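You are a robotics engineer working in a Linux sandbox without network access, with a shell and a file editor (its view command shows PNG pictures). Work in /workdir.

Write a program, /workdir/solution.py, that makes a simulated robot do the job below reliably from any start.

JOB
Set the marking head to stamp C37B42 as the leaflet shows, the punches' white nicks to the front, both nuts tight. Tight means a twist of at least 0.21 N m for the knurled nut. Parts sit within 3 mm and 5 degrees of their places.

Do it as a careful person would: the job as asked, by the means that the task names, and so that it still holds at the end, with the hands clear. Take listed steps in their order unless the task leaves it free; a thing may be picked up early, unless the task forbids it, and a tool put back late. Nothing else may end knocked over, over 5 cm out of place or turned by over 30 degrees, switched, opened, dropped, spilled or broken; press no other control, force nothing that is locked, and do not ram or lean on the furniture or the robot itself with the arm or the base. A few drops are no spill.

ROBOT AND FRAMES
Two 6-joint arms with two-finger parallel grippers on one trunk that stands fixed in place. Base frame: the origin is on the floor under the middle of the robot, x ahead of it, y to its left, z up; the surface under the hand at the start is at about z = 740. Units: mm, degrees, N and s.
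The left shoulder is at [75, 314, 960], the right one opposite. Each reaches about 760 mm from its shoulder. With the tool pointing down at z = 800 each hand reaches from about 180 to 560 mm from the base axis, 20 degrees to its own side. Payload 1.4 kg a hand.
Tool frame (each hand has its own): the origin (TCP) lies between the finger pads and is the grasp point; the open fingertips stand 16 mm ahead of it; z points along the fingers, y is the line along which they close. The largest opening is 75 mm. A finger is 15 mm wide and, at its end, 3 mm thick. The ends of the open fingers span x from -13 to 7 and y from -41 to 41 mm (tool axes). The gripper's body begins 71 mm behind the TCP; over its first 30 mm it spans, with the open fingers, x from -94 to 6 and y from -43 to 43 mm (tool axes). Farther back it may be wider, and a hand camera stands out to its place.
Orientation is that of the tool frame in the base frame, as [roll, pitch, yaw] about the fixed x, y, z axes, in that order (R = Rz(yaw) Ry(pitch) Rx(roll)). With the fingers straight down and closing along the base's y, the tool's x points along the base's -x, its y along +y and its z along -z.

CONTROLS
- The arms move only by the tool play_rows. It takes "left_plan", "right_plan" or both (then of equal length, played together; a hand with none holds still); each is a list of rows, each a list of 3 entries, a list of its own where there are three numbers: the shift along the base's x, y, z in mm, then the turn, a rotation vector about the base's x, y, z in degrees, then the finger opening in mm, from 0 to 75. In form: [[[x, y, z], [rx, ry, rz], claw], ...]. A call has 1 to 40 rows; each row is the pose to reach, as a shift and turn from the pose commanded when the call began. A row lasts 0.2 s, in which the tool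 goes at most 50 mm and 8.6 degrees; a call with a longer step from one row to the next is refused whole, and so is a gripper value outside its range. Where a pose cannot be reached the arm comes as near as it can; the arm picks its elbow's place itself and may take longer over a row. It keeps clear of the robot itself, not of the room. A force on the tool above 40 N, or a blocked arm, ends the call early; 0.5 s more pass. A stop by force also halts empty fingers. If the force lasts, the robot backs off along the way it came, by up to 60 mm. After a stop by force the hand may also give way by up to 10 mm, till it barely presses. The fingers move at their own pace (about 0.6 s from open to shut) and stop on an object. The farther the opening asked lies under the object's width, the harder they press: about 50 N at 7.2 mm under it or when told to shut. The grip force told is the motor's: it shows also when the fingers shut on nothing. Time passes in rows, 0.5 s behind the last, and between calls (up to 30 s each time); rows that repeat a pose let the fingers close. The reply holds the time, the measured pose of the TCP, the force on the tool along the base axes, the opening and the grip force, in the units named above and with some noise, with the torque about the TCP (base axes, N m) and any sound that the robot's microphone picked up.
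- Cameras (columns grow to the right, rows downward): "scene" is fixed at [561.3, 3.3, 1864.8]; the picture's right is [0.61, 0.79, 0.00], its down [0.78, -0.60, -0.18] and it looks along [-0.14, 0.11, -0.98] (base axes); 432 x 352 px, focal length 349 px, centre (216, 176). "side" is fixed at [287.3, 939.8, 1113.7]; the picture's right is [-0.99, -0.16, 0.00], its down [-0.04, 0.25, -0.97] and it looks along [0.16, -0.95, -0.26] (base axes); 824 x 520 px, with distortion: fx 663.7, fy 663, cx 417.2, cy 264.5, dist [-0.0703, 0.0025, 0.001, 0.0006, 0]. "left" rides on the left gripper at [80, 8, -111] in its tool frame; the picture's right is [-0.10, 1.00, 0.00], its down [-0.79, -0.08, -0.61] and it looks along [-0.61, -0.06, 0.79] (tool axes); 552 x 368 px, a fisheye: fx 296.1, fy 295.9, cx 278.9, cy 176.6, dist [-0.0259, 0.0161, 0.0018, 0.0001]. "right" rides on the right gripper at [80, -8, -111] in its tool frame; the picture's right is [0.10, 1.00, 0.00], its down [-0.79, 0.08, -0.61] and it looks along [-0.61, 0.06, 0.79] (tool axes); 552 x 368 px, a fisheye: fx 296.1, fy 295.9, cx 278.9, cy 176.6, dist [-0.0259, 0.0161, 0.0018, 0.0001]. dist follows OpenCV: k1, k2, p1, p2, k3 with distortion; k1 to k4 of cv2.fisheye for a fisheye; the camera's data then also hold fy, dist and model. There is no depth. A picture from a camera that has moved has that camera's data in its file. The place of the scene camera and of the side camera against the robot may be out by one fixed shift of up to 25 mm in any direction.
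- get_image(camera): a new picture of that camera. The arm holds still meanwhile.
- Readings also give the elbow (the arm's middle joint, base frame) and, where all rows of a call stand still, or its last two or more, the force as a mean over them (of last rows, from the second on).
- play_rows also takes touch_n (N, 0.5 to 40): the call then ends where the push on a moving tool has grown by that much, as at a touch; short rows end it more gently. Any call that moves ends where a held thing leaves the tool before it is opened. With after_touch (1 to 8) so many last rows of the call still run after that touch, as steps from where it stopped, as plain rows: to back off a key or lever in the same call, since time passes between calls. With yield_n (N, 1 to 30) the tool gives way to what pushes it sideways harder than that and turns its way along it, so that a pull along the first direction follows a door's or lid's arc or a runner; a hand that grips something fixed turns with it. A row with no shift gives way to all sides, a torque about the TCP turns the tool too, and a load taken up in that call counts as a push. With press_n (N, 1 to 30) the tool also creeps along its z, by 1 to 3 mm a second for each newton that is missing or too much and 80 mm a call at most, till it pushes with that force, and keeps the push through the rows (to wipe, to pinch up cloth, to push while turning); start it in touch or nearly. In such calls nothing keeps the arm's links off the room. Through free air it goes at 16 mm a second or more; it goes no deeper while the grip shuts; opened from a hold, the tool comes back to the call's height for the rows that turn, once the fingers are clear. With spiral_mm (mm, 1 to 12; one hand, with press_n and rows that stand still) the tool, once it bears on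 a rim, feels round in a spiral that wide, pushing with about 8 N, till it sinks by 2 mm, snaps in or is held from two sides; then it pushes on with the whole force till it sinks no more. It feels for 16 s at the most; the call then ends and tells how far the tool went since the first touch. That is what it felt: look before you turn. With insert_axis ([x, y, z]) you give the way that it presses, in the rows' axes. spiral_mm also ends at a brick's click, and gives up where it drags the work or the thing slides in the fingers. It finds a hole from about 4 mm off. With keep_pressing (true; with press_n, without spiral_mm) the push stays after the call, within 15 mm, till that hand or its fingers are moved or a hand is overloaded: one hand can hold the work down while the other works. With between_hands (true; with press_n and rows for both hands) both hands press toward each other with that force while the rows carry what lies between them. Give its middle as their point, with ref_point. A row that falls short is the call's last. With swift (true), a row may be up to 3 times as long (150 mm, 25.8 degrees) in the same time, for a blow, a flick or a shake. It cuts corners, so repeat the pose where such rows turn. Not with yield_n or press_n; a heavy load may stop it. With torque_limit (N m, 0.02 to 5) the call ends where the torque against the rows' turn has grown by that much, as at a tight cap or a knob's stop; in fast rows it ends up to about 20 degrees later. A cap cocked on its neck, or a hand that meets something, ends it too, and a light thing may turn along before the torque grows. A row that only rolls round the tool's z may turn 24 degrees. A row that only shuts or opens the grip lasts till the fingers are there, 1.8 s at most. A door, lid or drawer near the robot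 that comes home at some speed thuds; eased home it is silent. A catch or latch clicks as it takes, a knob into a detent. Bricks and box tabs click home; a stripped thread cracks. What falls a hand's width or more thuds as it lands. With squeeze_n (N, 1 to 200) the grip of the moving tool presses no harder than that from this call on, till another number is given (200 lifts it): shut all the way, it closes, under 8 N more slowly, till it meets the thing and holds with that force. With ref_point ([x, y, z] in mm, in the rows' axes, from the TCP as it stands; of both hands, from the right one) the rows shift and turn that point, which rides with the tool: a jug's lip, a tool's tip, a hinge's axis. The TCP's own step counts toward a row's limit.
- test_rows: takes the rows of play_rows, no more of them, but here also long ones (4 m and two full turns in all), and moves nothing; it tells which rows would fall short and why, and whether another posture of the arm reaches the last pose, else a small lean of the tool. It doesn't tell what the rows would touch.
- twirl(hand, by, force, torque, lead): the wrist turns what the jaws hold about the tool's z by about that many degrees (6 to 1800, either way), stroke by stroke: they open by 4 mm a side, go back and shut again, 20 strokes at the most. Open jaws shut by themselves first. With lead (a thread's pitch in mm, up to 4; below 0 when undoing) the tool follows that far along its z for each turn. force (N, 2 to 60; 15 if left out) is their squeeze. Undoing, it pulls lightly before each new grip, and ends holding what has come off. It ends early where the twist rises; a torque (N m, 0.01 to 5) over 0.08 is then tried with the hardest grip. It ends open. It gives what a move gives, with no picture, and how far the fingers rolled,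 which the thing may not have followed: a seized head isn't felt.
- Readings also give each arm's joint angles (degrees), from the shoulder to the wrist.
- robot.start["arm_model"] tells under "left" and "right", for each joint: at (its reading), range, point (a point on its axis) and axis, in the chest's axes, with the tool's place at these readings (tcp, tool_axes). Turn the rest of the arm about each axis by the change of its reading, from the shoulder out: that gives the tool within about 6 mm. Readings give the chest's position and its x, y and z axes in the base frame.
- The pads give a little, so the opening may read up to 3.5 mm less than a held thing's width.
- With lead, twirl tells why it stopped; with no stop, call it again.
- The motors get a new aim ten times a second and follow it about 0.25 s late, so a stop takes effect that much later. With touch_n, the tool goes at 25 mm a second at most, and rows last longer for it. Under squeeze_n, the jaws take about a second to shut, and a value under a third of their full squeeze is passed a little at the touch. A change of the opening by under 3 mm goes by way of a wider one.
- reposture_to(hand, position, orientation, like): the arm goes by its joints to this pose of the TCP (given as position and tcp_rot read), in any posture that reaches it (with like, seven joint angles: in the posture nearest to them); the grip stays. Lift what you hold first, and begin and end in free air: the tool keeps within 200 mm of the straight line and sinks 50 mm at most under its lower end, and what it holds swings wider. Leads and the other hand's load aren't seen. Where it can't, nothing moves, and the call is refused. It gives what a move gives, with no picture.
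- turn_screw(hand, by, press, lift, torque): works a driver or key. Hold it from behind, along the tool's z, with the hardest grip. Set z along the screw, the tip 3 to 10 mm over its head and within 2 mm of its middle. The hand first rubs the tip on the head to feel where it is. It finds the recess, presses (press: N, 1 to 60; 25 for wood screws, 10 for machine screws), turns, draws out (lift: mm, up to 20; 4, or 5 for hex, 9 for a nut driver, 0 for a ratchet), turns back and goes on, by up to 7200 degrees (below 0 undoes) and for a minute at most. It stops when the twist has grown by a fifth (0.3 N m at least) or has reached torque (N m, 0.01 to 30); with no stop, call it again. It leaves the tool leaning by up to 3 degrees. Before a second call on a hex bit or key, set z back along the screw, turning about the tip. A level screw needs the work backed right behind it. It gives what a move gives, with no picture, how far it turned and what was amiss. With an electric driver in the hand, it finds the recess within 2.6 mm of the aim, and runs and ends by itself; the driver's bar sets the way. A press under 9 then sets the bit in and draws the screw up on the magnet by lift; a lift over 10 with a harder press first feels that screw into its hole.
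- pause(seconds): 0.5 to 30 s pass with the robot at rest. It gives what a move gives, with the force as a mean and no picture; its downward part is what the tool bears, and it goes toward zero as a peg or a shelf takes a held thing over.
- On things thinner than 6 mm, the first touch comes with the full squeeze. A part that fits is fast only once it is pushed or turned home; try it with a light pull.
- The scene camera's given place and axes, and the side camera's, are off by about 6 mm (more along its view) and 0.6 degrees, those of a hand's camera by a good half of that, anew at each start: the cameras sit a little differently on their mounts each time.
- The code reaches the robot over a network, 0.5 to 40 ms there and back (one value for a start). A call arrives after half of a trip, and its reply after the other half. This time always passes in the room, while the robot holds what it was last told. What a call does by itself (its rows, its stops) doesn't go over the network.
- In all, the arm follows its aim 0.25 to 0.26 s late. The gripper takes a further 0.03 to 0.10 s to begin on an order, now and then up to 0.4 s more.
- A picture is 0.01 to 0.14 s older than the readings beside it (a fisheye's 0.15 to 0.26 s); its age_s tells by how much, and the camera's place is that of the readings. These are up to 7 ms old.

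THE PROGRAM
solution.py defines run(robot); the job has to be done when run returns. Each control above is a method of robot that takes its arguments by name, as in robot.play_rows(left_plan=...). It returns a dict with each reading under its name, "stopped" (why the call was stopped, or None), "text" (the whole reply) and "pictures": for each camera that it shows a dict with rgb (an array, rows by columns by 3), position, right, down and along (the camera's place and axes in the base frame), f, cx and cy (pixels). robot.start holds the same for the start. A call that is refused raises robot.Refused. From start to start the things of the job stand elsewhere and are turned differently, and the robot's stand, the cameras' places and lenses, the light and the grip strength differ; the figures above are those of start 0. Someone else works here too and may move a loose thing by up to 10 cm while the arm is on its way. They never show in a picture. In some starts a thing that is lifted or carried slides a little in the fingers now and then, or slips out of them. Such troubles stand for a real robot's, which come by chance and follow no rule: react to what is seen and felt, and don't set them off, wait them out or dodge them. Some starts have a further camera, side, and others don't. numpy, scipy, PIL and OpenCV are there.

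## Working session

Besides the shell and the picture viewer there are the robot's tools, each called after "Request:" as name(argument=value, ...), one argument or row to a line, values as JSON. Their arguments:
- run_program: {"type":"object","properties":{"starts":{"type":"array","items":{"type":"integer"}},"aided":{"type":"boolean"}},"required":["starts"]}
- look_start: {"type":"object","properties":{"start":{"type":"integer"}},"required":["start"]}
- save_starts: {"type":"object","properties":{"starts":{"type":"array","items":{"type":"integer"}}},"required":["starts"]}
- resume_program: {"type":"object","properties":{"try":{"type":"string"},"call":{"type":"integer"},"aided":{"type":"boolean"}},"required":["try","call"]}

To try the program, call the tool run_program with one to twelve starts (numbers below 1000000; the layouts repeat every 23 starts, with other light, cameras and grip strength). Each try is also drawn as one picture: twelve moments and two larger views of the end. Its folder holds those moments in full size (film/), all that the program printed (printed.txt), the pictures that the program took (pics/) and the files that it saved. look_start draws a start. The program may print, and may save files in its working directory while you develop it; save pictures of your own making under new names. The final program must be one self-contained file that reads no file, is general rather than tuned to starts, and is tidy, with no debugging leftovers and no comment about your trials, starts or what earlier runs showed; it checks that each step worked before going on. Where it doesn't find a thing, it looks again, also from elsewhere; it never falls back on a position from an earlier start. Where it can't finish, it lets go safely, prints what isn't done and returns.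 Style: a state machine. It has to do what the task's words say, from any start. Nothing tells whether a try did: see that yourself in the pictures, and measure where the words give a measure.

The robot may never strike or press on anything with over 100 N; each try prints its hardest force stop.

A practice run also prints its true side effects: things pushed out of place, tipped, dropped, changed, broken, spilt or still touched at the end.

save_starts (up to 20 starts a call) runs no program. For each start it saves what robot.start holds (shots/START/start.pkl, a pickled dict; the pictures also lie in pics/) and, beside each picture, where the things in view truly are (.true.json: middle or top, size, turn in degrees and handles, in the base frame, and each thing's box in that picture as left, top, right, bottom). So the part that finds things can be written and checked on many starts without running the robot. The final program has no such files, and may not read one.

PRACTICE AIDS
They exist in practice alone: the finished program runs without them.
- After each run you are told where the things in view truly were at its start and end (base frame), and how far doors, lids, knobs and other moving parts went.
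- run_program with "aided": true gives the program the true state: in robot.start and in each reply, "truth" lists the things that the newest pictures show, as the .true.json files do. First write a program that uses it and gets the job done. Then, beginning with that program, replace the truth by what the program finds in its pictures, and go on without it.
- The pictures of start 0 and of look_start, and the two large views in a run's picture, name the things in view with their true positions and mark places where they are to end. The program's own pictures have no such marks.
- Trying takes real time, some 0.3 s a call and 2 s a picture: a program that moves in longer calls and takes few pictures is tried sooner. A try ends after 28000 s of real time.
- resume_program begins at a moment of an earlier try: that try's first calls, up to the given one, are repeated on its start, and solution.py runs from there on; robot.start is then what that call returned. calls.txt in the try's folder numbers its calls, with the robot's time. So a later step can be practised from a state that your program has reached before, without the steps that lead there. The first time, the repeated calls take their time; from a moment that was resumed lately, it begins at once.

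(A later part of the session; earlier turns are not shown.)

View /workdir/pics/a.png

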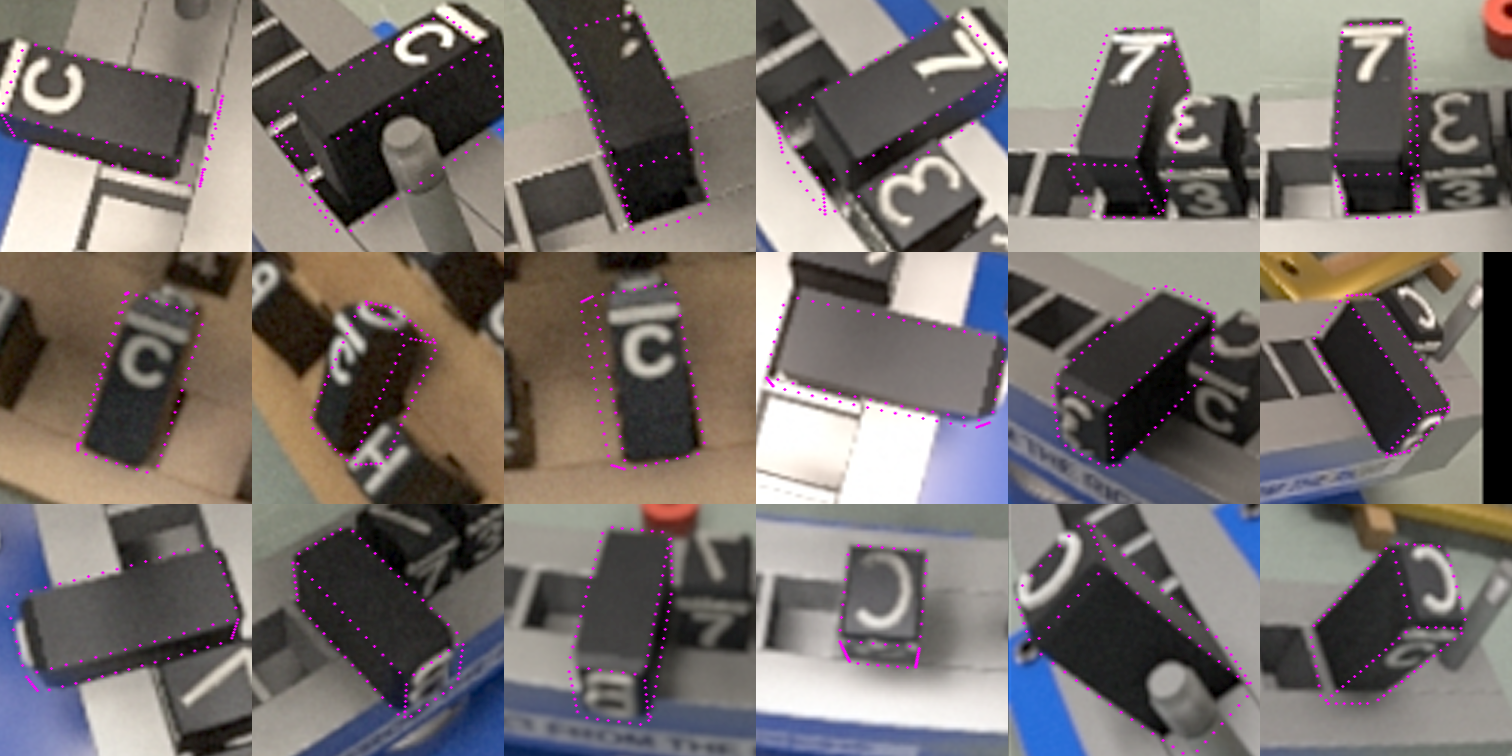

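```bash
cd /workdir && wc -l src/*.py && cat src/a_geom.py src/b_vision.py
```

```text
  177 src/a_geom.py
  281 src/b_vision.py
  319 src/c_parts.py
  249 src/d_arm.py
  397 src/e_cell.py
  499 src/f_job.py
 1922 total
"""Sets the marking head: six punches, two sleeves, the stripper plate, two nuts.

The overhead camera gives rough places. The hand cameras then fit wire models of
the parts to their pictures, which also calibrates the soft arms. A state machine
(class Job) fetches and fits each part in the leaflet's order and checks each step.
Units are mm, degrees, N and N m; a pose is a 4 x 4 matrix.
"""
import functools
import itertools

import cv2
import numpy as np
from scipy.optimize import least_squares, linear_sum_assignment
from scipy.spatial.transform import Rotation

cv2.setNumThreads(1)

# ---------------------------------------------------------------- geometry

EX, EY, EZ = np.eye(3)


def turn(axis, degrees):
    """Pose(s) turned about the x, y or z axis (0, 1, 2)."""
    angle = np.radians(np.asarray(degrees, float))
    out = np.zeros(angle.shape + (4, 4))
    j, k = (axis + 1) % 3, (axis + 2) % 3
    out[..., axis, axis] = out[..., 3, 3] = 1
    out[..., j, j] = out[..., k, k] = np.cos(angle)
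    out[..., k, j] = np.sin(angle)
    out[..., j, k] = -out[..., k, j]
    return out


def shift(*xyz):
    """Pose(s) shifted by a vector, or by its three parts."""
    vector = np.asarray(xyz[0], float) if len(xyz) == 1 else np.stack(np.broadcast_arrays(*xyz), -1)
    out = np.zeros(vector.shape[:-1] + (4, 4)) + np.eye(4)
    out[..., :3, 3] = vector
    return out


def pose_of(six):
    """Pose(s) from a shift and a rotation vector."""
    six = np.asarray(six, float)
    out = shift(six[..., :3])
    out[..., :3, :3] = Rotation.from_rotvec(six[..., 3:], degrees=True).as_matrix()
    return out


def six_of(pose):
    spin = Rotation.from_matrix(pose[..., :3, :3]).as_rotvec(degrees=True)
    return np.concatenate([pose[..., :3, 3], spin], -1)


def inverse(pose):
    out = pose.copy()
    out[..., :3, :3] = np.swapaxes(pose[..., :3, :3], -1, -2)
    out[..., :3, 3:] = -out[..., :3, :3] @ pose[..., :3, 3:]
    return out


def place_of(pose):
    return pose[..., :3, 3]


def apply(pose, points):
    return points @ np.swapaxes(pose[..., :3, :3], -1, -2) + pose[..., None, :3, 3]


def nudged(pose, six):
    """The pose shifted, and turned about its own origin, in the parent's axes."""
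    six = np.asarray(six, float)
    out = pose_of(six) @ pose
    out[..., :3, 3] = place_of(pose) + six[..., :3]
    return out


def between(start, end):
    """The nudge that leads from one pose to another."""
    six = six_of(end @ inverse(start))
    six[..., :3] = place_of(end) - place_of(start)
    return six


def yaw_of(pose):
    return np.degrees(np.arctan2(pose[..., 1, 0], pose[..., 0, 0]))


def lean_of(pose):
    return np.degrees(np.arccos(np.clip(pose[..., 2, 2], -1, 1)))


def upright(pose):
    return shift(place_of(pose)) @ turn(2, yaw_of(pose))


def norm(vectors):
    return np.linalg.norm(vectors, axis=-1)


def unit(vectors):
    return vectors / (norm(vectors)[..., None] + 1e-12)


def lattice(*axes):
    return np.stack(np.meshgrid(*axes, indexing='ij'), -1).reshape(-1, len(axes)).astype(float)


def span(reach, step):
    count = int(round(reach / step))
    return np.arange(-count, count + 1) * float(step)


# -------------------------------------------------------------- kinematics

SIDE = {'left': 1.0, 'right': -1.0}
JOINT_LOW = np.array([-148.0, -88, 2, -88, 2, -118])
JOINT_HIGH = np.array([173.0, 118, 175, 88, 178, 118])
UPPER_ARM = 264.0
FOREARM = np.array([245.0, 0, 60])
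WRIST_LINK = 74.0
SHOULDER_OFFSET = 20.0
WRIST_TO_TOOL = np.array([44.0, 0, 166.3])
TOOL_DOWN = np.diag([-1.0, 1, -1, 1])


def shoulder(hand):
    return np.array([60, 300 * SIDE[hand], 960.0])


def links(hand, q):
    """The frames behind each of the six joints, and the tool's."""
    q, side = np.asarray(q, float), SIDE[hand]
    frames = [shift(shoulder(hand)) @ turn(2, -side * q[..., 0])]
    for step in (shift(SHOULDER_OFFSET, 0, 0) @ turn(1, q[..., 1]),
                 shift(0, 0, UPPER_ARM) @ turn(1, q[..., 2] - 90),
                 shift(FOREARM) @ turn(1, q[..., 3] - 90),
                 shift(0, 0, -WRIST_LINK) @ turn(0, side * (q[..., 4] - 90)),
                 turn(2, side * q[..., 5]),
                 TOOL_DOWN @ shift(WRIST_TO_TOOL)):
        frames.append(frames[-1] @ step)
    return frames


def forward(hand, q):
    return links(hand, q)[-1]


def joint_axes(hand, q):
    """A point on each joint's axis, and its direction."""
    frames, side = links(hand, q), SIDE[hand]
    local = (-side * EZ, EY, EY, EY, side * EX, side * EZ)
    return (np.stack([place_of(frame) for frame in frames[:6]], -2),
            np.stack([frame[..., :3, :3] @ axis for frame, axis in zip(frames, local)], -2))


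def solve_joints(hand, tool):
    """Joint angles for tool pose(s), and the arm's length left over (below 0: out of reach)."""
    side, forearm = SIDE[hand], norm(FOREARM)
    wrist = place_of(tool) - tool[..., :3, :3] @ WRIST_TO_TOOL - shoulder(hand)
    heading = np.degrees(np.arctan2(wrist[..., 1], wrist[..., 0]))
    rest = turn(2, -heading) @ tool @ TOOL_DOWN
    pitch = np.arctan2(rest[..., 0, 2], rest[..., 2, 2])
    roll = -np.arcsin(np.clip(rest[..., 1, 2], -1, 1))
    spin = np.arctan2(rest[..., 1, 0], rest[..., 1, 1])
    out = norm(wrist[..., :2]) - SHOULDER_OFFSET + WRIST_LINK * np.sin(pitch)
    up = wrist[..., 2] + WRIST_LINK * np.cos(pitch)
    length = np.hypot(out, up)
    bend = np.arccos(np.clip((length ** 2 - UPPER_ARM ** 2 - forearm ** 2) / (2 * UPPER_ARM * forearm), -1, 1))
    second = np.degrees(np.arctan2(out, up) - np.arctan2(forearm * np.sin(bend), UPPER_ARM + forearm * np.cos(bend)))
    third = np.degrees(bend + np.arctan2(FOREARM[2], FOREARM[0]))
    q = np.stack([-side * heading, second, third, np.degrees(pitch) - second - third + 180,
                  90 + side * np.degrees(roll), side * np.degrees(spin)], -1)
    return q, UPPER_ARM + forearm - length


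# ------------------------------------------------------------------ vision

ANY, DARK, LIGHT, RED, BLUE, YELLOW = range(6)
TINTS = np.array([[0, 0, 0], [-1, 0, 0], [1, 0, 0], [0, 1, 0], [0, 0, -1], [0, 0.5, 0.87]], float)
GLARE = 0.58  # pixels by which a bright area spreads over a black one


class Edges:
    """Points on a model's edges, with the edge's direction, the way to its inner side and that side's tint."""

    def __init__(self, points, along, inward, tint, weight=1.0):
        self.points = np.asarray(points, float)
        self.along, self.inward = (np.broadcast_to(v, self.points.shape) for v in (along, inward))
        self.tint, self.weight = (np.broadcast_to(v, len(self.points)) for v in (tint, weight))

    def fields(self):
        return self.points, self.along, self.inward, self.tint, self.weight

    def __len__(self):
        return len(self.points)

    def __getitem__(self, chosen):
        return Edges(*(field[chosen] for field in self.fields()))

    def moved(self, pose):
        axes = pose[:3, :3].T
        return Edges(apply(pose, self.points), self.along @ axes, self.inward @ axes, self.tint, self.weight)


def joined(parts):
    return Edges(*(np.concatenate(fields) for fields in zip(*(part.fields() for part in parts))))


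def line(start, end, count, inward, tint, weight=1.0):
    start, end = np.array(start, float), np.array(end, float)
    share = (np.arange(count)[:, None] + 0.8) / (count + 0.6)
    return Edges(start + share * (end - start), unit(end - start), inward, tint, weight)


def rectangle(half_x, half_y, z, counts, tint, weight=1.0):
    sides = []
    for s in (-1, 1):
        sides.append(line((-half_x, s * half_y, z), (half_x, s * half_y, z), counts[0], -s * EY, tint, weight))
        sides.append(line((s * half_x, -half_y, z), (s * half_x, half_y, z), counts[1], -s * EX, tint, weight))
    return joined(sides)


def circle(radius, z, count, tint, weight=1.0):
    outward = turn(2, np.arange(count) * 360 / count)[:, :3, 0]
    return Edges(radius * outward + z * EZ, np.cross(EZ, outward), -outward, tint, weight)


def box_edges(half_x, half_y, low, high, counts, tint, eye, crease=0.5):
    """A box as seen from eye: its outline with the tint inside, its creases with a smaller weight."""
    middle, half = (low + high) / 2 * EZ, np.array([half_x, half_y, (high - low) / 2])
    axes, parts = np.eye(3), []
    for i, a, b in itertools.product(range(3), (-1, 1), (-1, 1)):
        j, k = (i + 1) % 3, (i + 2) % 3
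        faces = int(a * (eye - middle)[j] > half[j]) + int(b * (eye - middle)[k] > half[k])
        centre = middle + a * half[j] * axes[j] + b * half[k] * axes[k]
        if faces == 1 or (faces == 2 and crease):
            parts.append(line(centre - half[i] * axes[i], centre + half[i] * axes[i], counts[i],
                              -a * axes[j] - b * axes[k], *((tint, 1.0) if faces == 1 else (ANY, crease))))
    return joined(parts)


def flanks(radius, low, high, count, tint, eye, weight=1.0):
    """The two straight sides of an upright cylinder as seen from eye."""
    toward = unit(eye * [1, 1, 0])
    ratio = min(radius / norm(eye[:2]), 0.99)
    sides = [ratio * toward + s * np.sqrt(1 - ratio ** 2) * np.cross(EZ, toward) for s in (-1, 1)]
    return joined([line(radius * out + low * EZ, radius * out + high * EZ, count, -out, tint, weight)
                   for out in sides])


class Solid:
    """A box, or with rounded a cylinder, standing on the xy plane of its pose."""

    def __init__(self, pose, half_x, half_y, low, high, rounded=False):
        self.pose = pose @ shift(0, 0, (low + high) / 2)
        self.back = inverse(self.pose)
        self.half = np.array([half_x, half_y, (high - low) / 2])
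        self.rounded = rounded

    def distance(self, points):
        local = np.abs(points @ self.back[:3, :3].T + self.back[:3, 3])
        if self.rounded:
            beyond = np.stack([norm(local[..., :2]), local[..., 2]], -1) - self.half[1:]
        else:
            beyond = local - self.half
        return norm(np.maximum(beyond, 0)) + np.minimum(beyond.max(-1), 0)

    def hides(self, eye, points, margin=-0.3):
        start = apply(self.back, eye[None])[0]
        way = apply(self.back, points) - start + 1e-9
        half = self.half + margin
        one, two = (-half - start) / way, (half - start) / way
        enter, leave = np.minimum(one, two).max(1), np.maximum(one, two).min(1)
        if self.rounded:
            square = (way[:, :2] ** 2).sum(1)
            nearest = -(way[:, :2] @ start[:2]) / square
            depth = np.sqrt(np.maximum(nearest ** 2 - (start[:2] @ start[:2] - half[0] ** 2) / square, 0))
            enter, leave = np.maximum(enter, nearest - depth), np.minimum(leave, nearest + depth)
        return (enter < leave) & (enter < 1) & (leave > 0)


def sample(image, pixels):
    pixels = np.asarray(pixels, np.float32)
    values = cv2.remap(image, pixels.reshape(len(pixels), -1, 2), None, cv2.INTER_LINEAR)
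    return values.reshape(pixels.shape[:-1] + image.shape[2:])


class Fit:
    """A model's pose, the share of its visible edges found there, their number, and the pose's information."""

    def __init__(self, pose, share=0.0, count=0, information=0.0):
        self.pose, self.share, self.count, self.information = pose, share, count, information

    def weight(self, doubt):
        """The information that is left where the camera's own pose is so much in doubt."""
        return np.linalg.inv(np.linalg.inv(self.information + 1e-4 * np.eye(6)) + np.diag(np.square(doubt)))

    def good(self, share=0.6, count=20):
        return self.share >= share and self.count >= count


class View:
    """A picture with its lens and the camera's pose."""

    def __init__(self, picture):
        self.rgb = np.asarray(picture['rgb'], np.uint8)
        self.focal = np.array([picture['f'], picture.get('fy', picture['f'])])
        self.centre = np.array([picture['cx'], picture['cy']]) - 0.5
        self.fisheye = picture.get('model') == 'fisheye'
        self.bend = np.asarray(picture.get('dist', np.zeros(5)), float)
        self.pose = shift(picture['position'])
        axes = np.transpose([picture['right'], picture['down'], picture['along']])
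        self.pose[:3, :3] = Rotation.from_matrix(axes).as_matrix()
        smooth = cv2.GaussianBlur(self.rgb.astype(np.float32) / 255, (0, 0), 0.6)
        self.lab = cv2.cvtColor(smooth, cv2.COLOR_RGB2Lab)
        self.free = np.zeros(self.rgb.shape[:2], np.uint8)
        self.free[3:-3, 3:-3] = 255
        self.maps = {}

    def project(self, points):
        local = (points - place_of(self.pose)) @ self.pose[:3, :3]
        flat, k = local[..., :2], self.bend
        if self.fisheye:
            radius = np.hypot(flat[..., :1], flat[..., 1:]) + 1e-9
            angle = np.minimum(np.arctan2(radius, local[..., 2:]), 1.6)
            square = angle * angle
            flat = flat * (angle * (1 + square * (k[0] + square * (k[1] + square * (k[2] + square * k[3])))) / radius)
        else:
            flat = flat / np.maximum(local[..., 2:], 1)
            square = np.minimum((flat * flat).sum(-1, keepdims=True), 2)
            flat = flat * (1 + square * (k[0] + square * k[1]))
        return flat * self.focal + self.centre

    def eye(self, pose):
        """The camera's place in a model's frame."""
        return place_of(inverse(pose) @ self.pose)

    def shows(self, points, solids=()):
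        seen = sample(self.free, self.project(points)) > 250
        for solid in solids:
            seen &= ~solid.hides(place_of(self.pose), points)
        return seen

    def flat(self, image, pose, xs, ys):
        """The image as it lies on the xy plane of a pose; rows go with ys, columns with xs."""
        points = lattice(ys, xs, [0])[:, [1, 0, 2]]
        return sample(image, self.project(apply(pose, points)).reshape(len(ys), len(xs), 2))

    def trace(self, edges):
        """Where edge points fall in the picture, and their normals toward the inner side."""
        pixels = self.project(edges.points)
        along = unit(self.project(edges.points + 0.1 * edges.along) - pixels)
        normals = along[:, ::-1] * [1, -1]
        inward = ((self.project(edges.points + 0.1 * edges.inward) - pixels) * normals).sum(1, keepdims=True)
        return pixels, np.where(inward < 0, -normals, normals)

    def seek(self, pixels, normals, tints, reach):
        """For each point, the offset along its normal of the likeliest edge, and that edge's contrast."""
        steps = span(reach + 1, 0.5)
        across = pixels[:, None] + steps[:, None] * normals[:, None]
        along = (normals[:, ::-1] * [1, -1])[:, None]
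        profile = sum(sample(self.lab, across + k * along) for k in (-1.5, -0.5, 0.5, 1.5)) / 4
        slope = profile[:, 2:] - profile[:, :-2]
        contrast = norm(slope) * 60 / (profile[..., :1].mean(1) + 20)
        agrees = np.einsum('nsc,nc->ns', slope, TINTS[tints]) >= 0.15 * norm(slope) * (tints != ANY)[:, None]
        agrees &= sample(self.free, across[:, 1:-1]) > 250
        before, here, after = contrast[:, :-2], contrast[:, 1:-1], contrast[:, 2:]
        peak = (here >= before) & (here > after) & (here > 1.3) & agrees[:, 1:-1]
        offsets = steps[2:-2] + 0.25 * (before - after) / np.minimum(before - 2 * here + after, -1e-6)
        best = (peak * np.sqrt(here) / (1 + (1.5 * steps[2:-2] / reach) ** 2)).argmax(1)
        rows = np.arange(len(pixels))
        outer, inner = (profile[rows, (best + 2 + k).clip(0, len(steps) - 1), 0] for k in (-4, 4))
        glare = GLARE * (inner - outer) / (inner + outer + 1)
        return (offsets[rows, best] + glare) * peak[rows, best], (here * peak)[rows, best]

    def fit(self, model, pose, spread, solids=(), reaches=(5, 3, 2), prior=None):
        """Moves a model onto the picture's edges. spread: how far it may be from prior, as a nudge."""
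        prior = pose if prior is None else prior
        stiffness = np.diag(1 / np.square(np.asarray(spread, float)))
        for reach in reaches:
            edges = model(self.eye(pose))
            edges = edges[self.shows(apply(pose, edges.points), solids)]
            if len(edges) < 6:
                return Fit(pose)
            placed = edges.moved(pose)
            pixels, normals = self.trace(placed)
            offsets, contrast = self.seek(pixels, normals, edges.tint, reach)
            slide = np.einsum('nak,nk->na', self.project(placed.points[:, None] + 0.1 * np.eye(3))
                              - pixels[:, None], normals) / 0.1
            slopes = np.hstack([slide, np.radians(np.cross(placed.points - place_of(pose), slide))])
            trust = edges.weight * np.minimum(contrast / 5, 1) / 0.6 ** 2
            step, away = np.zeros(6), between(prior, pose)
            for scale in np.geomspace(reach, 0.25 * reach, 6):
                weights = trust / (1 + ((offsets - slopes @ step) / scale) ** 2 / 2) ** 2
                information = slopes.T * weights @ slopes
                step = np.linalg.solve(information + stiffness, slopes.T * weights @ offsets - stiffness @ away)
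            pose = nudged(pose, step)
        found = (contrast > 0) & (np.abs(offsets - slopes @ step) < 0.9)
        return Fit(pose, np.average(found, weights=edges.weight), len(edges), information)

    def edge_maps(self, blur):
        """For eight directions of the normal: how near each pixel is to such an edge, less the local clutter."""
        if blur not in self.maps:
            smooth = cv2.GaussianBlur(self.lab, (0, 0), 0.9)
            gain = (60 / (smooth[..., :1] + 20)) / 8
            dx, dy = (cv2.Sobel(smooth, cv2.CV_32F, *order) * gain for order in ((1, 0), (0, 1)))
            xx, yy, xy = (dx * dx).sum(2), (dy * dy).sum(2), (dx * dy).sum(2)
            angle, size = np.arctan2(2 * xy, xx - yy) / 2, np.sqrt(xx + yy) * 100
            ridge = cv2.Canny(np.int16(size * np.cos(angle)), np.int16(size * np.sin(angle)), 80, 140, L2gradient=True)
            maps = []
            for k in range(8):
                chosen = (ridge > 0) & (self.free > 0) & (np.abs(np.sin(angle - k * np.pi / 8)) < 0.34)
                near = np.exp(-0.5 * (cv2.distanceTransform(np.uint8(~chosen), cv2.DIST_L2, 3).clip(0, 9 * blur) / blur) ** 2)
                maps.append((near - 0.6 * cv2.blur(near, (41, 41))) * (self.free > 0))
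            self.maps[blur] = np.float32(maps)
        return self.maps[blur]

    def likeness(self, model, pose, poses, blur, count=160):
        """How well the model's edges, as they look at pose, meet the picture's at each of the poses."""
        edges = model(self.eye(pose))
        edges = edges[np.linspace(0, len(edges) - 1, min(len(edges), count)).astype(int)]
        normals = self.trace(edges.moved(pose))[1]
        direction = np.round(np.arctan2(normals[:, 1], normals[:, 0]) * 8 / np.pi).astype(int) % 8
        maps, limit, scores = self.edge_maps(blur), np.array(self.free.shape[::-1]) - 1, []
        for first in range(0, len(poses), 500):
            pixels = (self.project(apply(poses[first:first + 500], edges.points)) + 0.5).astype(int).clip(0, limit)
            scores.append(maps[direction, pixels[..., 1], pixels[..., 0]] @ edges.weight)
        return np.concatenate(scores) / (edges.weight.sum() + 1)

    def search(self, model, pose, nudges, spread, solids=(), blur=2.5, tries=4, judge=None):
        """Tries the model at each nudge of pose, fits it from the likeliest ones and gives the best fit."""
        poses, points = nudged(pose, nudges), model(self.eye(pose)).points
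        if len(points) < 6:
            return Fit(pose)
        scores = self.likeness(model, pose, poses, blur)
        marks = self.project(apply(poses, points[::len(points) // 5]))
        fits = []
        for _ in range(tries):
            best = scores.argmax()
            fits.append(self.fit(model, poses[best], spread, solids, (2 * blur + 1, 4, 3, 2)))
            scores[norm(marks - marks[best]).mean(1) < 2.5 * blur] = -np.inf
        most = max(fit.count for fit in fits)
        return max(fits, key=judge or (lambda fit: fit.share * (fit.count / (most + 1)) ** 0.3))


def fit_together(views, model, pose, spread, solids):
    """Fits a model to several views, each of which may be a little out. Hidden edges count a little against it."""
    doubt = (1, 1, 1, 0.5, 0.5, 0.5)
    for reaches in ((7, 4), (5, 3), (3, 2)):
        fits = [view.fit(model, pose, spread, solids, reaches) for view in views]
        weight = sum(fit.weight(doubt) for fit in fits) + np.diag(0.3 / np.square(spread))
        pose = nudged(pose, np.linalg.solve(weight, sum(fit.weight(doubt) @ between(pose, fit.pose) for fit in fits)))
    fits = [view.fit(model, pose, doubt, solids, (3, 2)) for view in views]
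    count, whole = sum(fit.count for fit in fits), sum(len(model(view.eye(pose))) for view in views)
    return Fit(pose, sum(fit.share * fit.count for fit in fits) / (0.8 * count + 0.2 * whole), count)
```

```bash
cd /workdir && cat src/c_parts.py
```

```text
# --------------------------------------------------------------- the parts
# A part's frame lies in the middle of its underside, x along its length to the
# robot's right, y away from the robot. Models take the camera's place in that frame.

CODE = 'C37B42'
TABLE = 740.0
HEAD_TOP = 65.9
POCKET_DEPTH = 20.0
POCKETS = [shift((2.5 - i) * 19.6, 0, HEAD_TOP) for i in range(len(CODE))]  # from right to left
STUDS = [shift(82, 0, HEAD_TOP), shift(-82, 0, HEAD_TOP)]
STUD_HEIGHT = 33.2
BLOCK_DEPTH = 12.0
BLOCK_PLACES = [shift(x, y, 8) for y in (-26, 26) for x in span(80, 40)]
REST_HEIGHT = 14.0
PUNCH_HEIGHT, SLEEVE_HEIGHT, PLATE_HEIGHT, NUT_HEIGHT = 44.0, 16.0, 8.0, 14.6
LEAFLET_LEAN = turn(0, 60)
SIDE_WALL = 620.0  # from the bolted head to the bench's right end


def unhidden(edges, kind, eye, pose=np.eye(4)):
    hidden = [solid.hides(eye, edges.points) for solid in solids_of(kind, pose)]
    return edges[~np.any(hidden, axis=0)]


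def head_model(eye, filled=0):
    parts = [box_edges(98, 26, 34.4, HEAD_TOP, (24, 8, 4), ANY, eye),
             box_edges(74.3, 60, 0, 11.6, (14, 12, 2), BLUE, eye)]
    parts += [rectangle(8.4, 10.4, 0, (4, 4), DARK).moved(pocket) for pocket in POCKETS[filled:]]
    parts += [flanks(4, 0, 29, 8, ANY, eye - place_of(stud)).moved(stud) for stud in STUDS]
    return unhidden(joined(parts), 'head', eye)


def block_model(eye):
    return joined([box_edges(105, 55, 0, 20, (24, 12, 3), YELLOW, eye)]
                  + [rectangle(10, 12, BLOCK_DEPTH, (4, 3), DARK).moved(place) for place in BLOCK_PLACES])


def punch_outline(eye, crease=0.4):
    return box_edges(8, 10, 0, 42, (6, 7, 14), DARK, eye, crease)


def punch_model(eye):
    body = punch_outline(eye, crease=0)
    nick = [line((-7, -10, z), (7, -10, z), 5, inward, LIGHT) for z, inward in ((35.4, EZ), (38.2, -EZ))]
    return joined([body[body.points[:, 2] < 39]] + (nick if unit(eye)[1] < -0.3 else []))


def plate_model(eye):
    return joined([box_edges(98, 24, 0, PLATE_HEIGHT, (30, 8, 1), YELLOW, eye, crease=0.3),
                   rectangle(58.8, 12, PLATE_HEIGHT, (20, 4), ANY)]
                  + [circle(4.5, PLATE_HEIGHT, 12, DARK).moved(shift(x, 0, 0)) for x in (-82, 82)])


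def ring_model(eye, radius, bore, low, high, bevel, tint):
    parts = [flanks(radius, low, high - bevel, int(high - low) // 3 + 2, tint, eye)]
    for size, z, facing in ((radius - bevel, high, eye[2] > high), (radius, low, eye[2] < low)):
        rim = circle(size, z, 36, tint)
        near = rim.inward @ unit(eye * [1, 1, 0]) < 0
        parts += [rim[~near], circle(size, z, 36, ANY, 0.5)[near], circle(bore, z, 14, DARK)] if facing else [rim[near]]
    return joined(parts)


def sleeve_model(eye):
    return ring_model(eye, 11, 4.4, 0, SLEEVE_HEIGHT, 0, RED)


def nut_model(eye):
    knurl, collar = ring_model(eye, 14.7, 4.25, 5.8, NUT_HEIGHT, 1.0, ANY), ring_model(eye, 9, 4.25, 0, 5.8, 0, ANY)
    return unhidden(joined([knurl, collar]), 'nut', eye)


def leaflet_model(eye):
    return rectangle(210, 150, 0, (50, 36), LIGHT).moved(LEAFLET_LEAN @ shift(0, 150, 0))


MODELS = {'head': head_model, 'block': block_model, 'punch': punch_model, 'plate': plate_model,
          'sleeve': sleeve_model, 'nut': nut_model, 'leaflet': leaflet_model}


def solids_of(kind, pose):
    if kind == 'head':
        return ([Solid(pose, 98, 26, 34.4, HEAD_TOP), Solid(pose, 74.3, 60, 0, 11.6), Solid(pose, 22, 22, 0, 40, True)]
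                + [Solid(pose @ stud, 4, 4, -2, STUD_HEIGHT, True) for stud in STUDS]
                + [Solid(pose @ shift(SIDE_WALL + 300, 0, 0), 300, 900, -100, 900)])
    if kind == 'rest':
        return [Solid(pose, 74, 6, 0, 8)] + [Solid(pose @ shift(x, 0, 0), 6, 36, 0, REST_HEIGHT) for x in (-68, 68)]
    if kind == 'leaflet':
        return [Solid(pose @ LEAFLET_LEAN @ shift(0, 150, 0), 210, 150, -40, 0),
                Solid(pose @ shift(0, 100, 0), 210, 100, -10, 3)]
    if kind == 'nut':
        return [Solid(pose, 14.7, 14.7, 5.8, NUT_HEIGHT, True), Solid(pose, 9, 9, 0, 7, True)]
    sizes = {'block': (105, 55, 0, 20), 'punch': (8, 10, 0, 43), 'plate': (98, 24, 0, PLATE_HEIGHT),
             'sleeve': (11, 11, 0, SLEEVE_HEIGHT, True)}
    return [Solid(pose, *sizes[kind])]


@functools.cache
def corners_of(kind):
    box = lattice((-1, 1), (-1, 1), (-1, 1))
    drum = np.vstack(apply(turn(2, np.arange(0, 360, 45)), lattice([1], [0], (-1, 1))))
    return np.vstack([apply(solid.pose, solid.half * (drum if solid.rounded else box))
                      for solid in solids_of(kind, np.eye(4))[:1 if kind == 'head' else None]])


def middle_of(kind, pose):
    return apply(pose, corners_of(kind)[:16]).mean(-2)


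def rested(kind, pose):
    """The pose(s) shifted so that the part's middle lies over the origin, and its lowest point at z = 0."""
    offset = middle_of(kind, pose)
    offset[..., 2] = apply(pose, corners_of(kind))[..., 2].min(-1)
    return shift(-offset) @ pose


def squared(kind, pose):
    """The pose laid flat on the side that is nearly down; a sleeve and the plate are alike both ways up."""
    if kind in ('sleeve', 'plate') and pose[2, 2] < 0:
        pose = pose @ shift(2 * middle_of(kind, np.eye(4))) @ turn(0, 180)
    if kind in ('sleeve', 'nut'):
        pose = pose @ turn(2, np.degrees(np.arctan2(pose[2, 1], pose[2, 0])))
    axis = np.abs(pose[2, :3]).argmax()
    tilt = np.degrees(np.cross(pose[:3, axis] * np.sign(pose[2, axis]), EZ))
    middle = shift(middle_of(kind, pose))
    return middle @ pose_of(np.r_[0, 0, 0, tilt]) @ inverse(middle) @ pose if norm(tilt) < (3 if kind == 'plate' else 12) else pose


def attitudes(kind):
    """The ways in which a fallen part may come to lie, as far as its outline tells them apart."""
    half, full = turn(2, np.arange(0, 180, 15)), turn(2, np.arange(0, 360, 15))
    if kind == 'punch':
        flat = rested(kind, np.vstack([half, half @ turn(0, 90), half @ turn(1, 90)]))
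        askew = rested(kind, np.vstack([half, full @ turn(0, 20), full @ turn(0, 60), full @ turn(1, 50)]))
        return np.vstack([flat, shift(0, 0, -9) @ askew])  # askew: with one end in a pocket
    return rested(kind, {'sleeve': np.vstack([turn(0, [0]), half @ turn(0, 90)]),
                         'nut': np.vstack([turn(0, [0, 180]), full @ turn(0, 90)]),
                         'plate': turn(2, np.arange(0, 180, 4))}[kind])


# --------------------------------------------------- finding parts on the bench

BENCH_X, BENCH_Y = (220, 860), (-620, 540)


def lying(kind, x, y, yaw=-90.0):
    return shift(x, y, TABLE + REST_HEIGHT * (kind == 'plate')) @ turn(2, yaw)


class BenchMap:
    """A view spread out on the bench, with its colours as log ratios to the bench's own."""

    def __init__(self, view, height, step, solids):
        self.step = step
        self.xs, self.ys = np.arange(*BENCH_X, step), np.arange(*BENCH_Y, step)
        seen = [view.shows(lattice(self.xs, [y], [TABLE + height]), solids) for y in self.ys[::2]]
        self.seen = np.repeat(seen, 2, axis=0)[:len(self.ys)]
        colour = np.log(view.flat(np.float32(view.rgb), shift(0, 0, TABLE + height), self.xs, self.ys) + 12)
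        greenish = self.seen & (2 * colour[..., 1] - colour[..., 0] - colour[..., 2] > 0.06)
        colour -= np.median(colour[greenish] if greenish.any() else colour.reshape(-1, 3), axis=0)
        self.light = colour.mean(2)
        self.red, self.blue = colour[..., 0] - colour[..., 1], colour[..., 2] - colour[..., 1]

    def response(self, image, inside, around):
        return cv2.filter2D(np.float32(image), -1, np.float32(inside / inside.sum() - around / around.sum()))

    def bar_response(self, image, half_x, half_y, yaw):
        x, y = np.meshgrid(*[span(135, self.step)] * 2)
        local = np.abs(np.stack([x, y], -1) @ turn(2, yaw)[:2, :2])
        beyond = (local - [half_x, half_y]).max(-1)
        return self.response(image * self.seen, beyond < 0, (beyond > 3) & (beyond < 15))

    def disc_response(self, image, inner, outer):
        radius = np.hypot(*np.meshgrid(*[span(max(inner + outer), self.step)] * 2))
        return self.response(image, *((radius >= low) & (radius <= high) for low, high in (inner, outer)))

    def roundness(self, reach):
        """The share of the contrast around each place that depends only on the distance from it."""
        radius = np.hypot(*np.meshgrid(*[span(reach, self.step)] * 2))
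        colour, disc = np.float32(np.dstack([self.light, self.red, self.blue])), radius < reach

        def mean(image, area):
            return cv2.filter2D(image, -1, np.float32(area / area.sum()))

        rings = [disc & (radius // 3 == k) for k in range(reach // 3)]
        level = mean(colour, disc) ** 2
        explained = sum(ring.sum() / disc.sum() * mean(colour, ring) ** 2 for ring in rings) - level
        return explained.sum(2) / ((mean(colour ** 2, disc) - level).sum(2) + 0.002)

    def peaks(self, response, least, apart, count):
        response = np.where(self.seen, response, -np.inf)
        for _ in range(count):
            row, column = np.unravel_index(response.argmax(), response.shape)
            if response[row, column] < least:
                return
            yield row, column
            response[np.hypot(self.ys[:, None] - self.ys[row], self.xs - self.xs[column]) < apart] = -np.inf


def ramp(values, low, high):
    return np.clip((values - low) / (high - low), 0, 1)


LYING_SPREAD = (15, 15, 0.5, 0.2, 0.2, 8)


def spot_leaflet(view):
    fit = view.search(leaflet_model, lying('leaflet', 780, -30),
                      lattice(span(140, 10), span(300, 12), [0], [0], [0], span(24, 3)), LYING_SPREAD, tries=8)
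    return fit.pose if fit.good(0.4, 40) else None


def spot_bar(view, kind, solids):
    """The pose of the head, the block or the plate anywhere on the bench, or None."""
    bench = BenchMap(view, 18, 4, solids)
    if kind == 'head':
        image, half = ramp(bench.blue, 0.12, 0.3), (80, 64)
    elif kind == 'block':
        image, half = ramp(bench.red, 0.12, 0.28) * (bench.blue < 0.1), (105, 55)
    else:
        image, half = ramp(bench.red - bench.blue, 0.2, 0.7) * ramp(-bench.blue, 0.05, 0.3), (98, 24)
    yaws = np.arange(-175, 0, 10)
    responses = np.array([bench.bar_response(image, *half, yaw) for yaw in yaws])
    nudges = lattice(span(24, 4), span(24, 4), [0], [0], [0], span(24 if kind == 'head' else 9, 3))
    best, best_merit = None, 0.0
    for row, column in bench.peaks(responses.max(0), 0.1, 70, 3):
        guess = lying(kind, bench.xs[column], bench.ys[row], yaws[responses[:, row, column].argmax()])
        fit = view.search(MODELS[kind], guess, nudges, LYING_SPREAD, solids, blur=1.5)
        merit = fit.share * responses[:, row, column].max()
        if fit.good(0.35, 40) and merit > best_merit:
            best, best_merit = upright(fit.pose), merit
    return best


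def spot_small(view, kind, solids):
    """The poses of what looks like punches, sleeves or nuts anywhere on the bench, the likeliest first."""
    bench = BenchMap(view, 13, 2, solids)
    bare = cv2.blur(np.float32(np.hypot(bench.red, bench.blue) < 0.09), (31, 31))
    if kind == 'punch':
        dark = bench.disc_response(ramp(-bench.light, 0.05, 0.6) * bench.seen, (0, 10), (30, 38))
        response, least = dark * bench.roundness(36), 0.06
    elif kind == 'sleeve':
        redness = ramp(bench.red + np.minimum(bench.blue, 0), 0.15, 0.6)
        response, least = bench.disc_response(redness, (0, 10), (17, 24)), 0.15
    else:
        grey = bench.disc_response((bench.red + bench.blue).clip(-0.3, 0.3), (0, 13), (19, 26))
        plain = cv2.blur(np.abs(bench.red - bench.blue), (11, 11)) < 0.25
        hole = bench.disc_response(bench.light, (7, 11), (0, 3.5))
        response, least = np.sqrt(grey.clip(0) * hole.clip(0, 0.5)) * plain * bench.roundness(21), 0.03
    return [lying(kind, bench.xs[column], bench.ys[row])
            for row, column in bench.peaks(response * ramp(bare, 0.08, 0.36), least, 24, 4)]


def spot(view, kind, solids):
    """The poses at which a view shows things of a kind, the likeliest first."""
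    if kind in ('punch', 'sleeve', 'nut'):
        return spot_small(view, kind, solids)
    pose = spot_leaflet(view) if kind == 'leaflet' else spot_bar(view, kind, solids)
    return [] if pose is None else [pose]


# ------------------------------------------------------------ reading punches

SIGNS = '1234578BCH'
LABEL = shift(0, -10, 27.9) @ turn(0, 90)  # on a punch's front, below the nick
DIE = shift(0, 0, 42.8)  # the mirrored sign on its top
PUNCH_FLIPS = shift(0, 0, 21) @ np.array([np.eye(4), turn(0, 180), turn(1, 180), turn(2, 180)]) @ shift(0, 0, -21)
LABEL_MARKS = np.array([[-3, -5, 0], [3, -5, 0], [0, 5, 0]], float)
# The signs that OpenCV's font draws otherwise than the punches bear them.
STROKES = {'1': [(1, 3), (7, 0), (7, 20), (0, 20), (13, 20)],
           '3': [(1, 4), (3, 1), (7, 0), (11, 1), (12, 5), (10, 9), (6, 10), (11, 11), (13, 15), (11, 19), (7, 20),
                 (3, 19), (1, 16)],
           '4': [(11, 20), (11, 0), (9, 0), (0, 15), (14, 15)]}


@functools.cache
def sign_template(sign):
    """A sign in bold strokes, two pixels to the mm."""
    canvas = np.zeros((160, 160), np.uint8)
    if sign in STROKES:
        cv2.polylines(canvas, [20 + 4 * np.array(STROKES[sign], np.int32)], False, 255, 17)
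    else:
        cv2.putText(canvas, sign, (20, 130), cv2.FONT_HERSHEY_SIMPLEX, 4, 255, 18)
    x, y, width, height = cv2.boundingRect(canvas)
    size = 22 if sign.isalpha() else 20 if sign == '4' else 18, 25
    strokes = cv2.resize(np.float32(canvas[y:y + height, x:x + width]), size, interpolation=cv2.INTER_AREA)
    return cv2.GaussianBlur(np.pad(strokes, 1), (0, 0), 1.2, borderType=cv2.BORDER_CONSTANT)


def faces(view, face, solids):
    """Whether a view shows a punch's face well enough to read it."""
    slant = face[:3, 2] @ unit(place_of(view.pose) - place_of(face))
    return slant > 0.3 and view.shows(apply(face, LABEL_MARKS), solids).all()


def sign_scores(view, face, solids, signs=SIGNS):
    """How much a punch's face looks like each of the signs; all 0 where it is hidden."""
    if not faces(view, face, solids):
        return np.zeros(len(signs))
    patch = view.flat(np.float32(view.rgb.min(2)), face, span(8, 0.5), -span(9, 0.5))
    scores = [cv2.matchTemplate(patch, sign_template(sign), cv2.TM_CCOEFF_NORMED).max() for sign in signs]
    return np.array(scores) * min(np.log(patch[6:-6, 6:-6] + 10).std() / 0.12, 1)


def marking(view, face, solids):
    """From 1 where a punch's face bears white strokes to -1 where it is blank; 0 where it is hidden."""
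    if not faces(view, face, solids):
        return 0.0
    patch = view.flat(view.lab, face, span(4.5, 0.5), span(5.5, 0.5))[..., 0]
    return np.clip(patch.std() / (patch.mean() + 20) / 0.05 - 2, -1, 1)


def way_round(views, pose, solids):
    """Of the four poses with a punch's outline, the one whose label and die fit the views; and by how much."""
    poses = pose @ PUNCH_FLIPS
    marks = [sum(marking(view, each @ face, solids) for view in views for face in (LABEL, DIE)) for each in poses]
    say('flips', marks)  # DEV
    return poses[np.argmax(marks)], max(marks) - sorted(marks)[-2]
```

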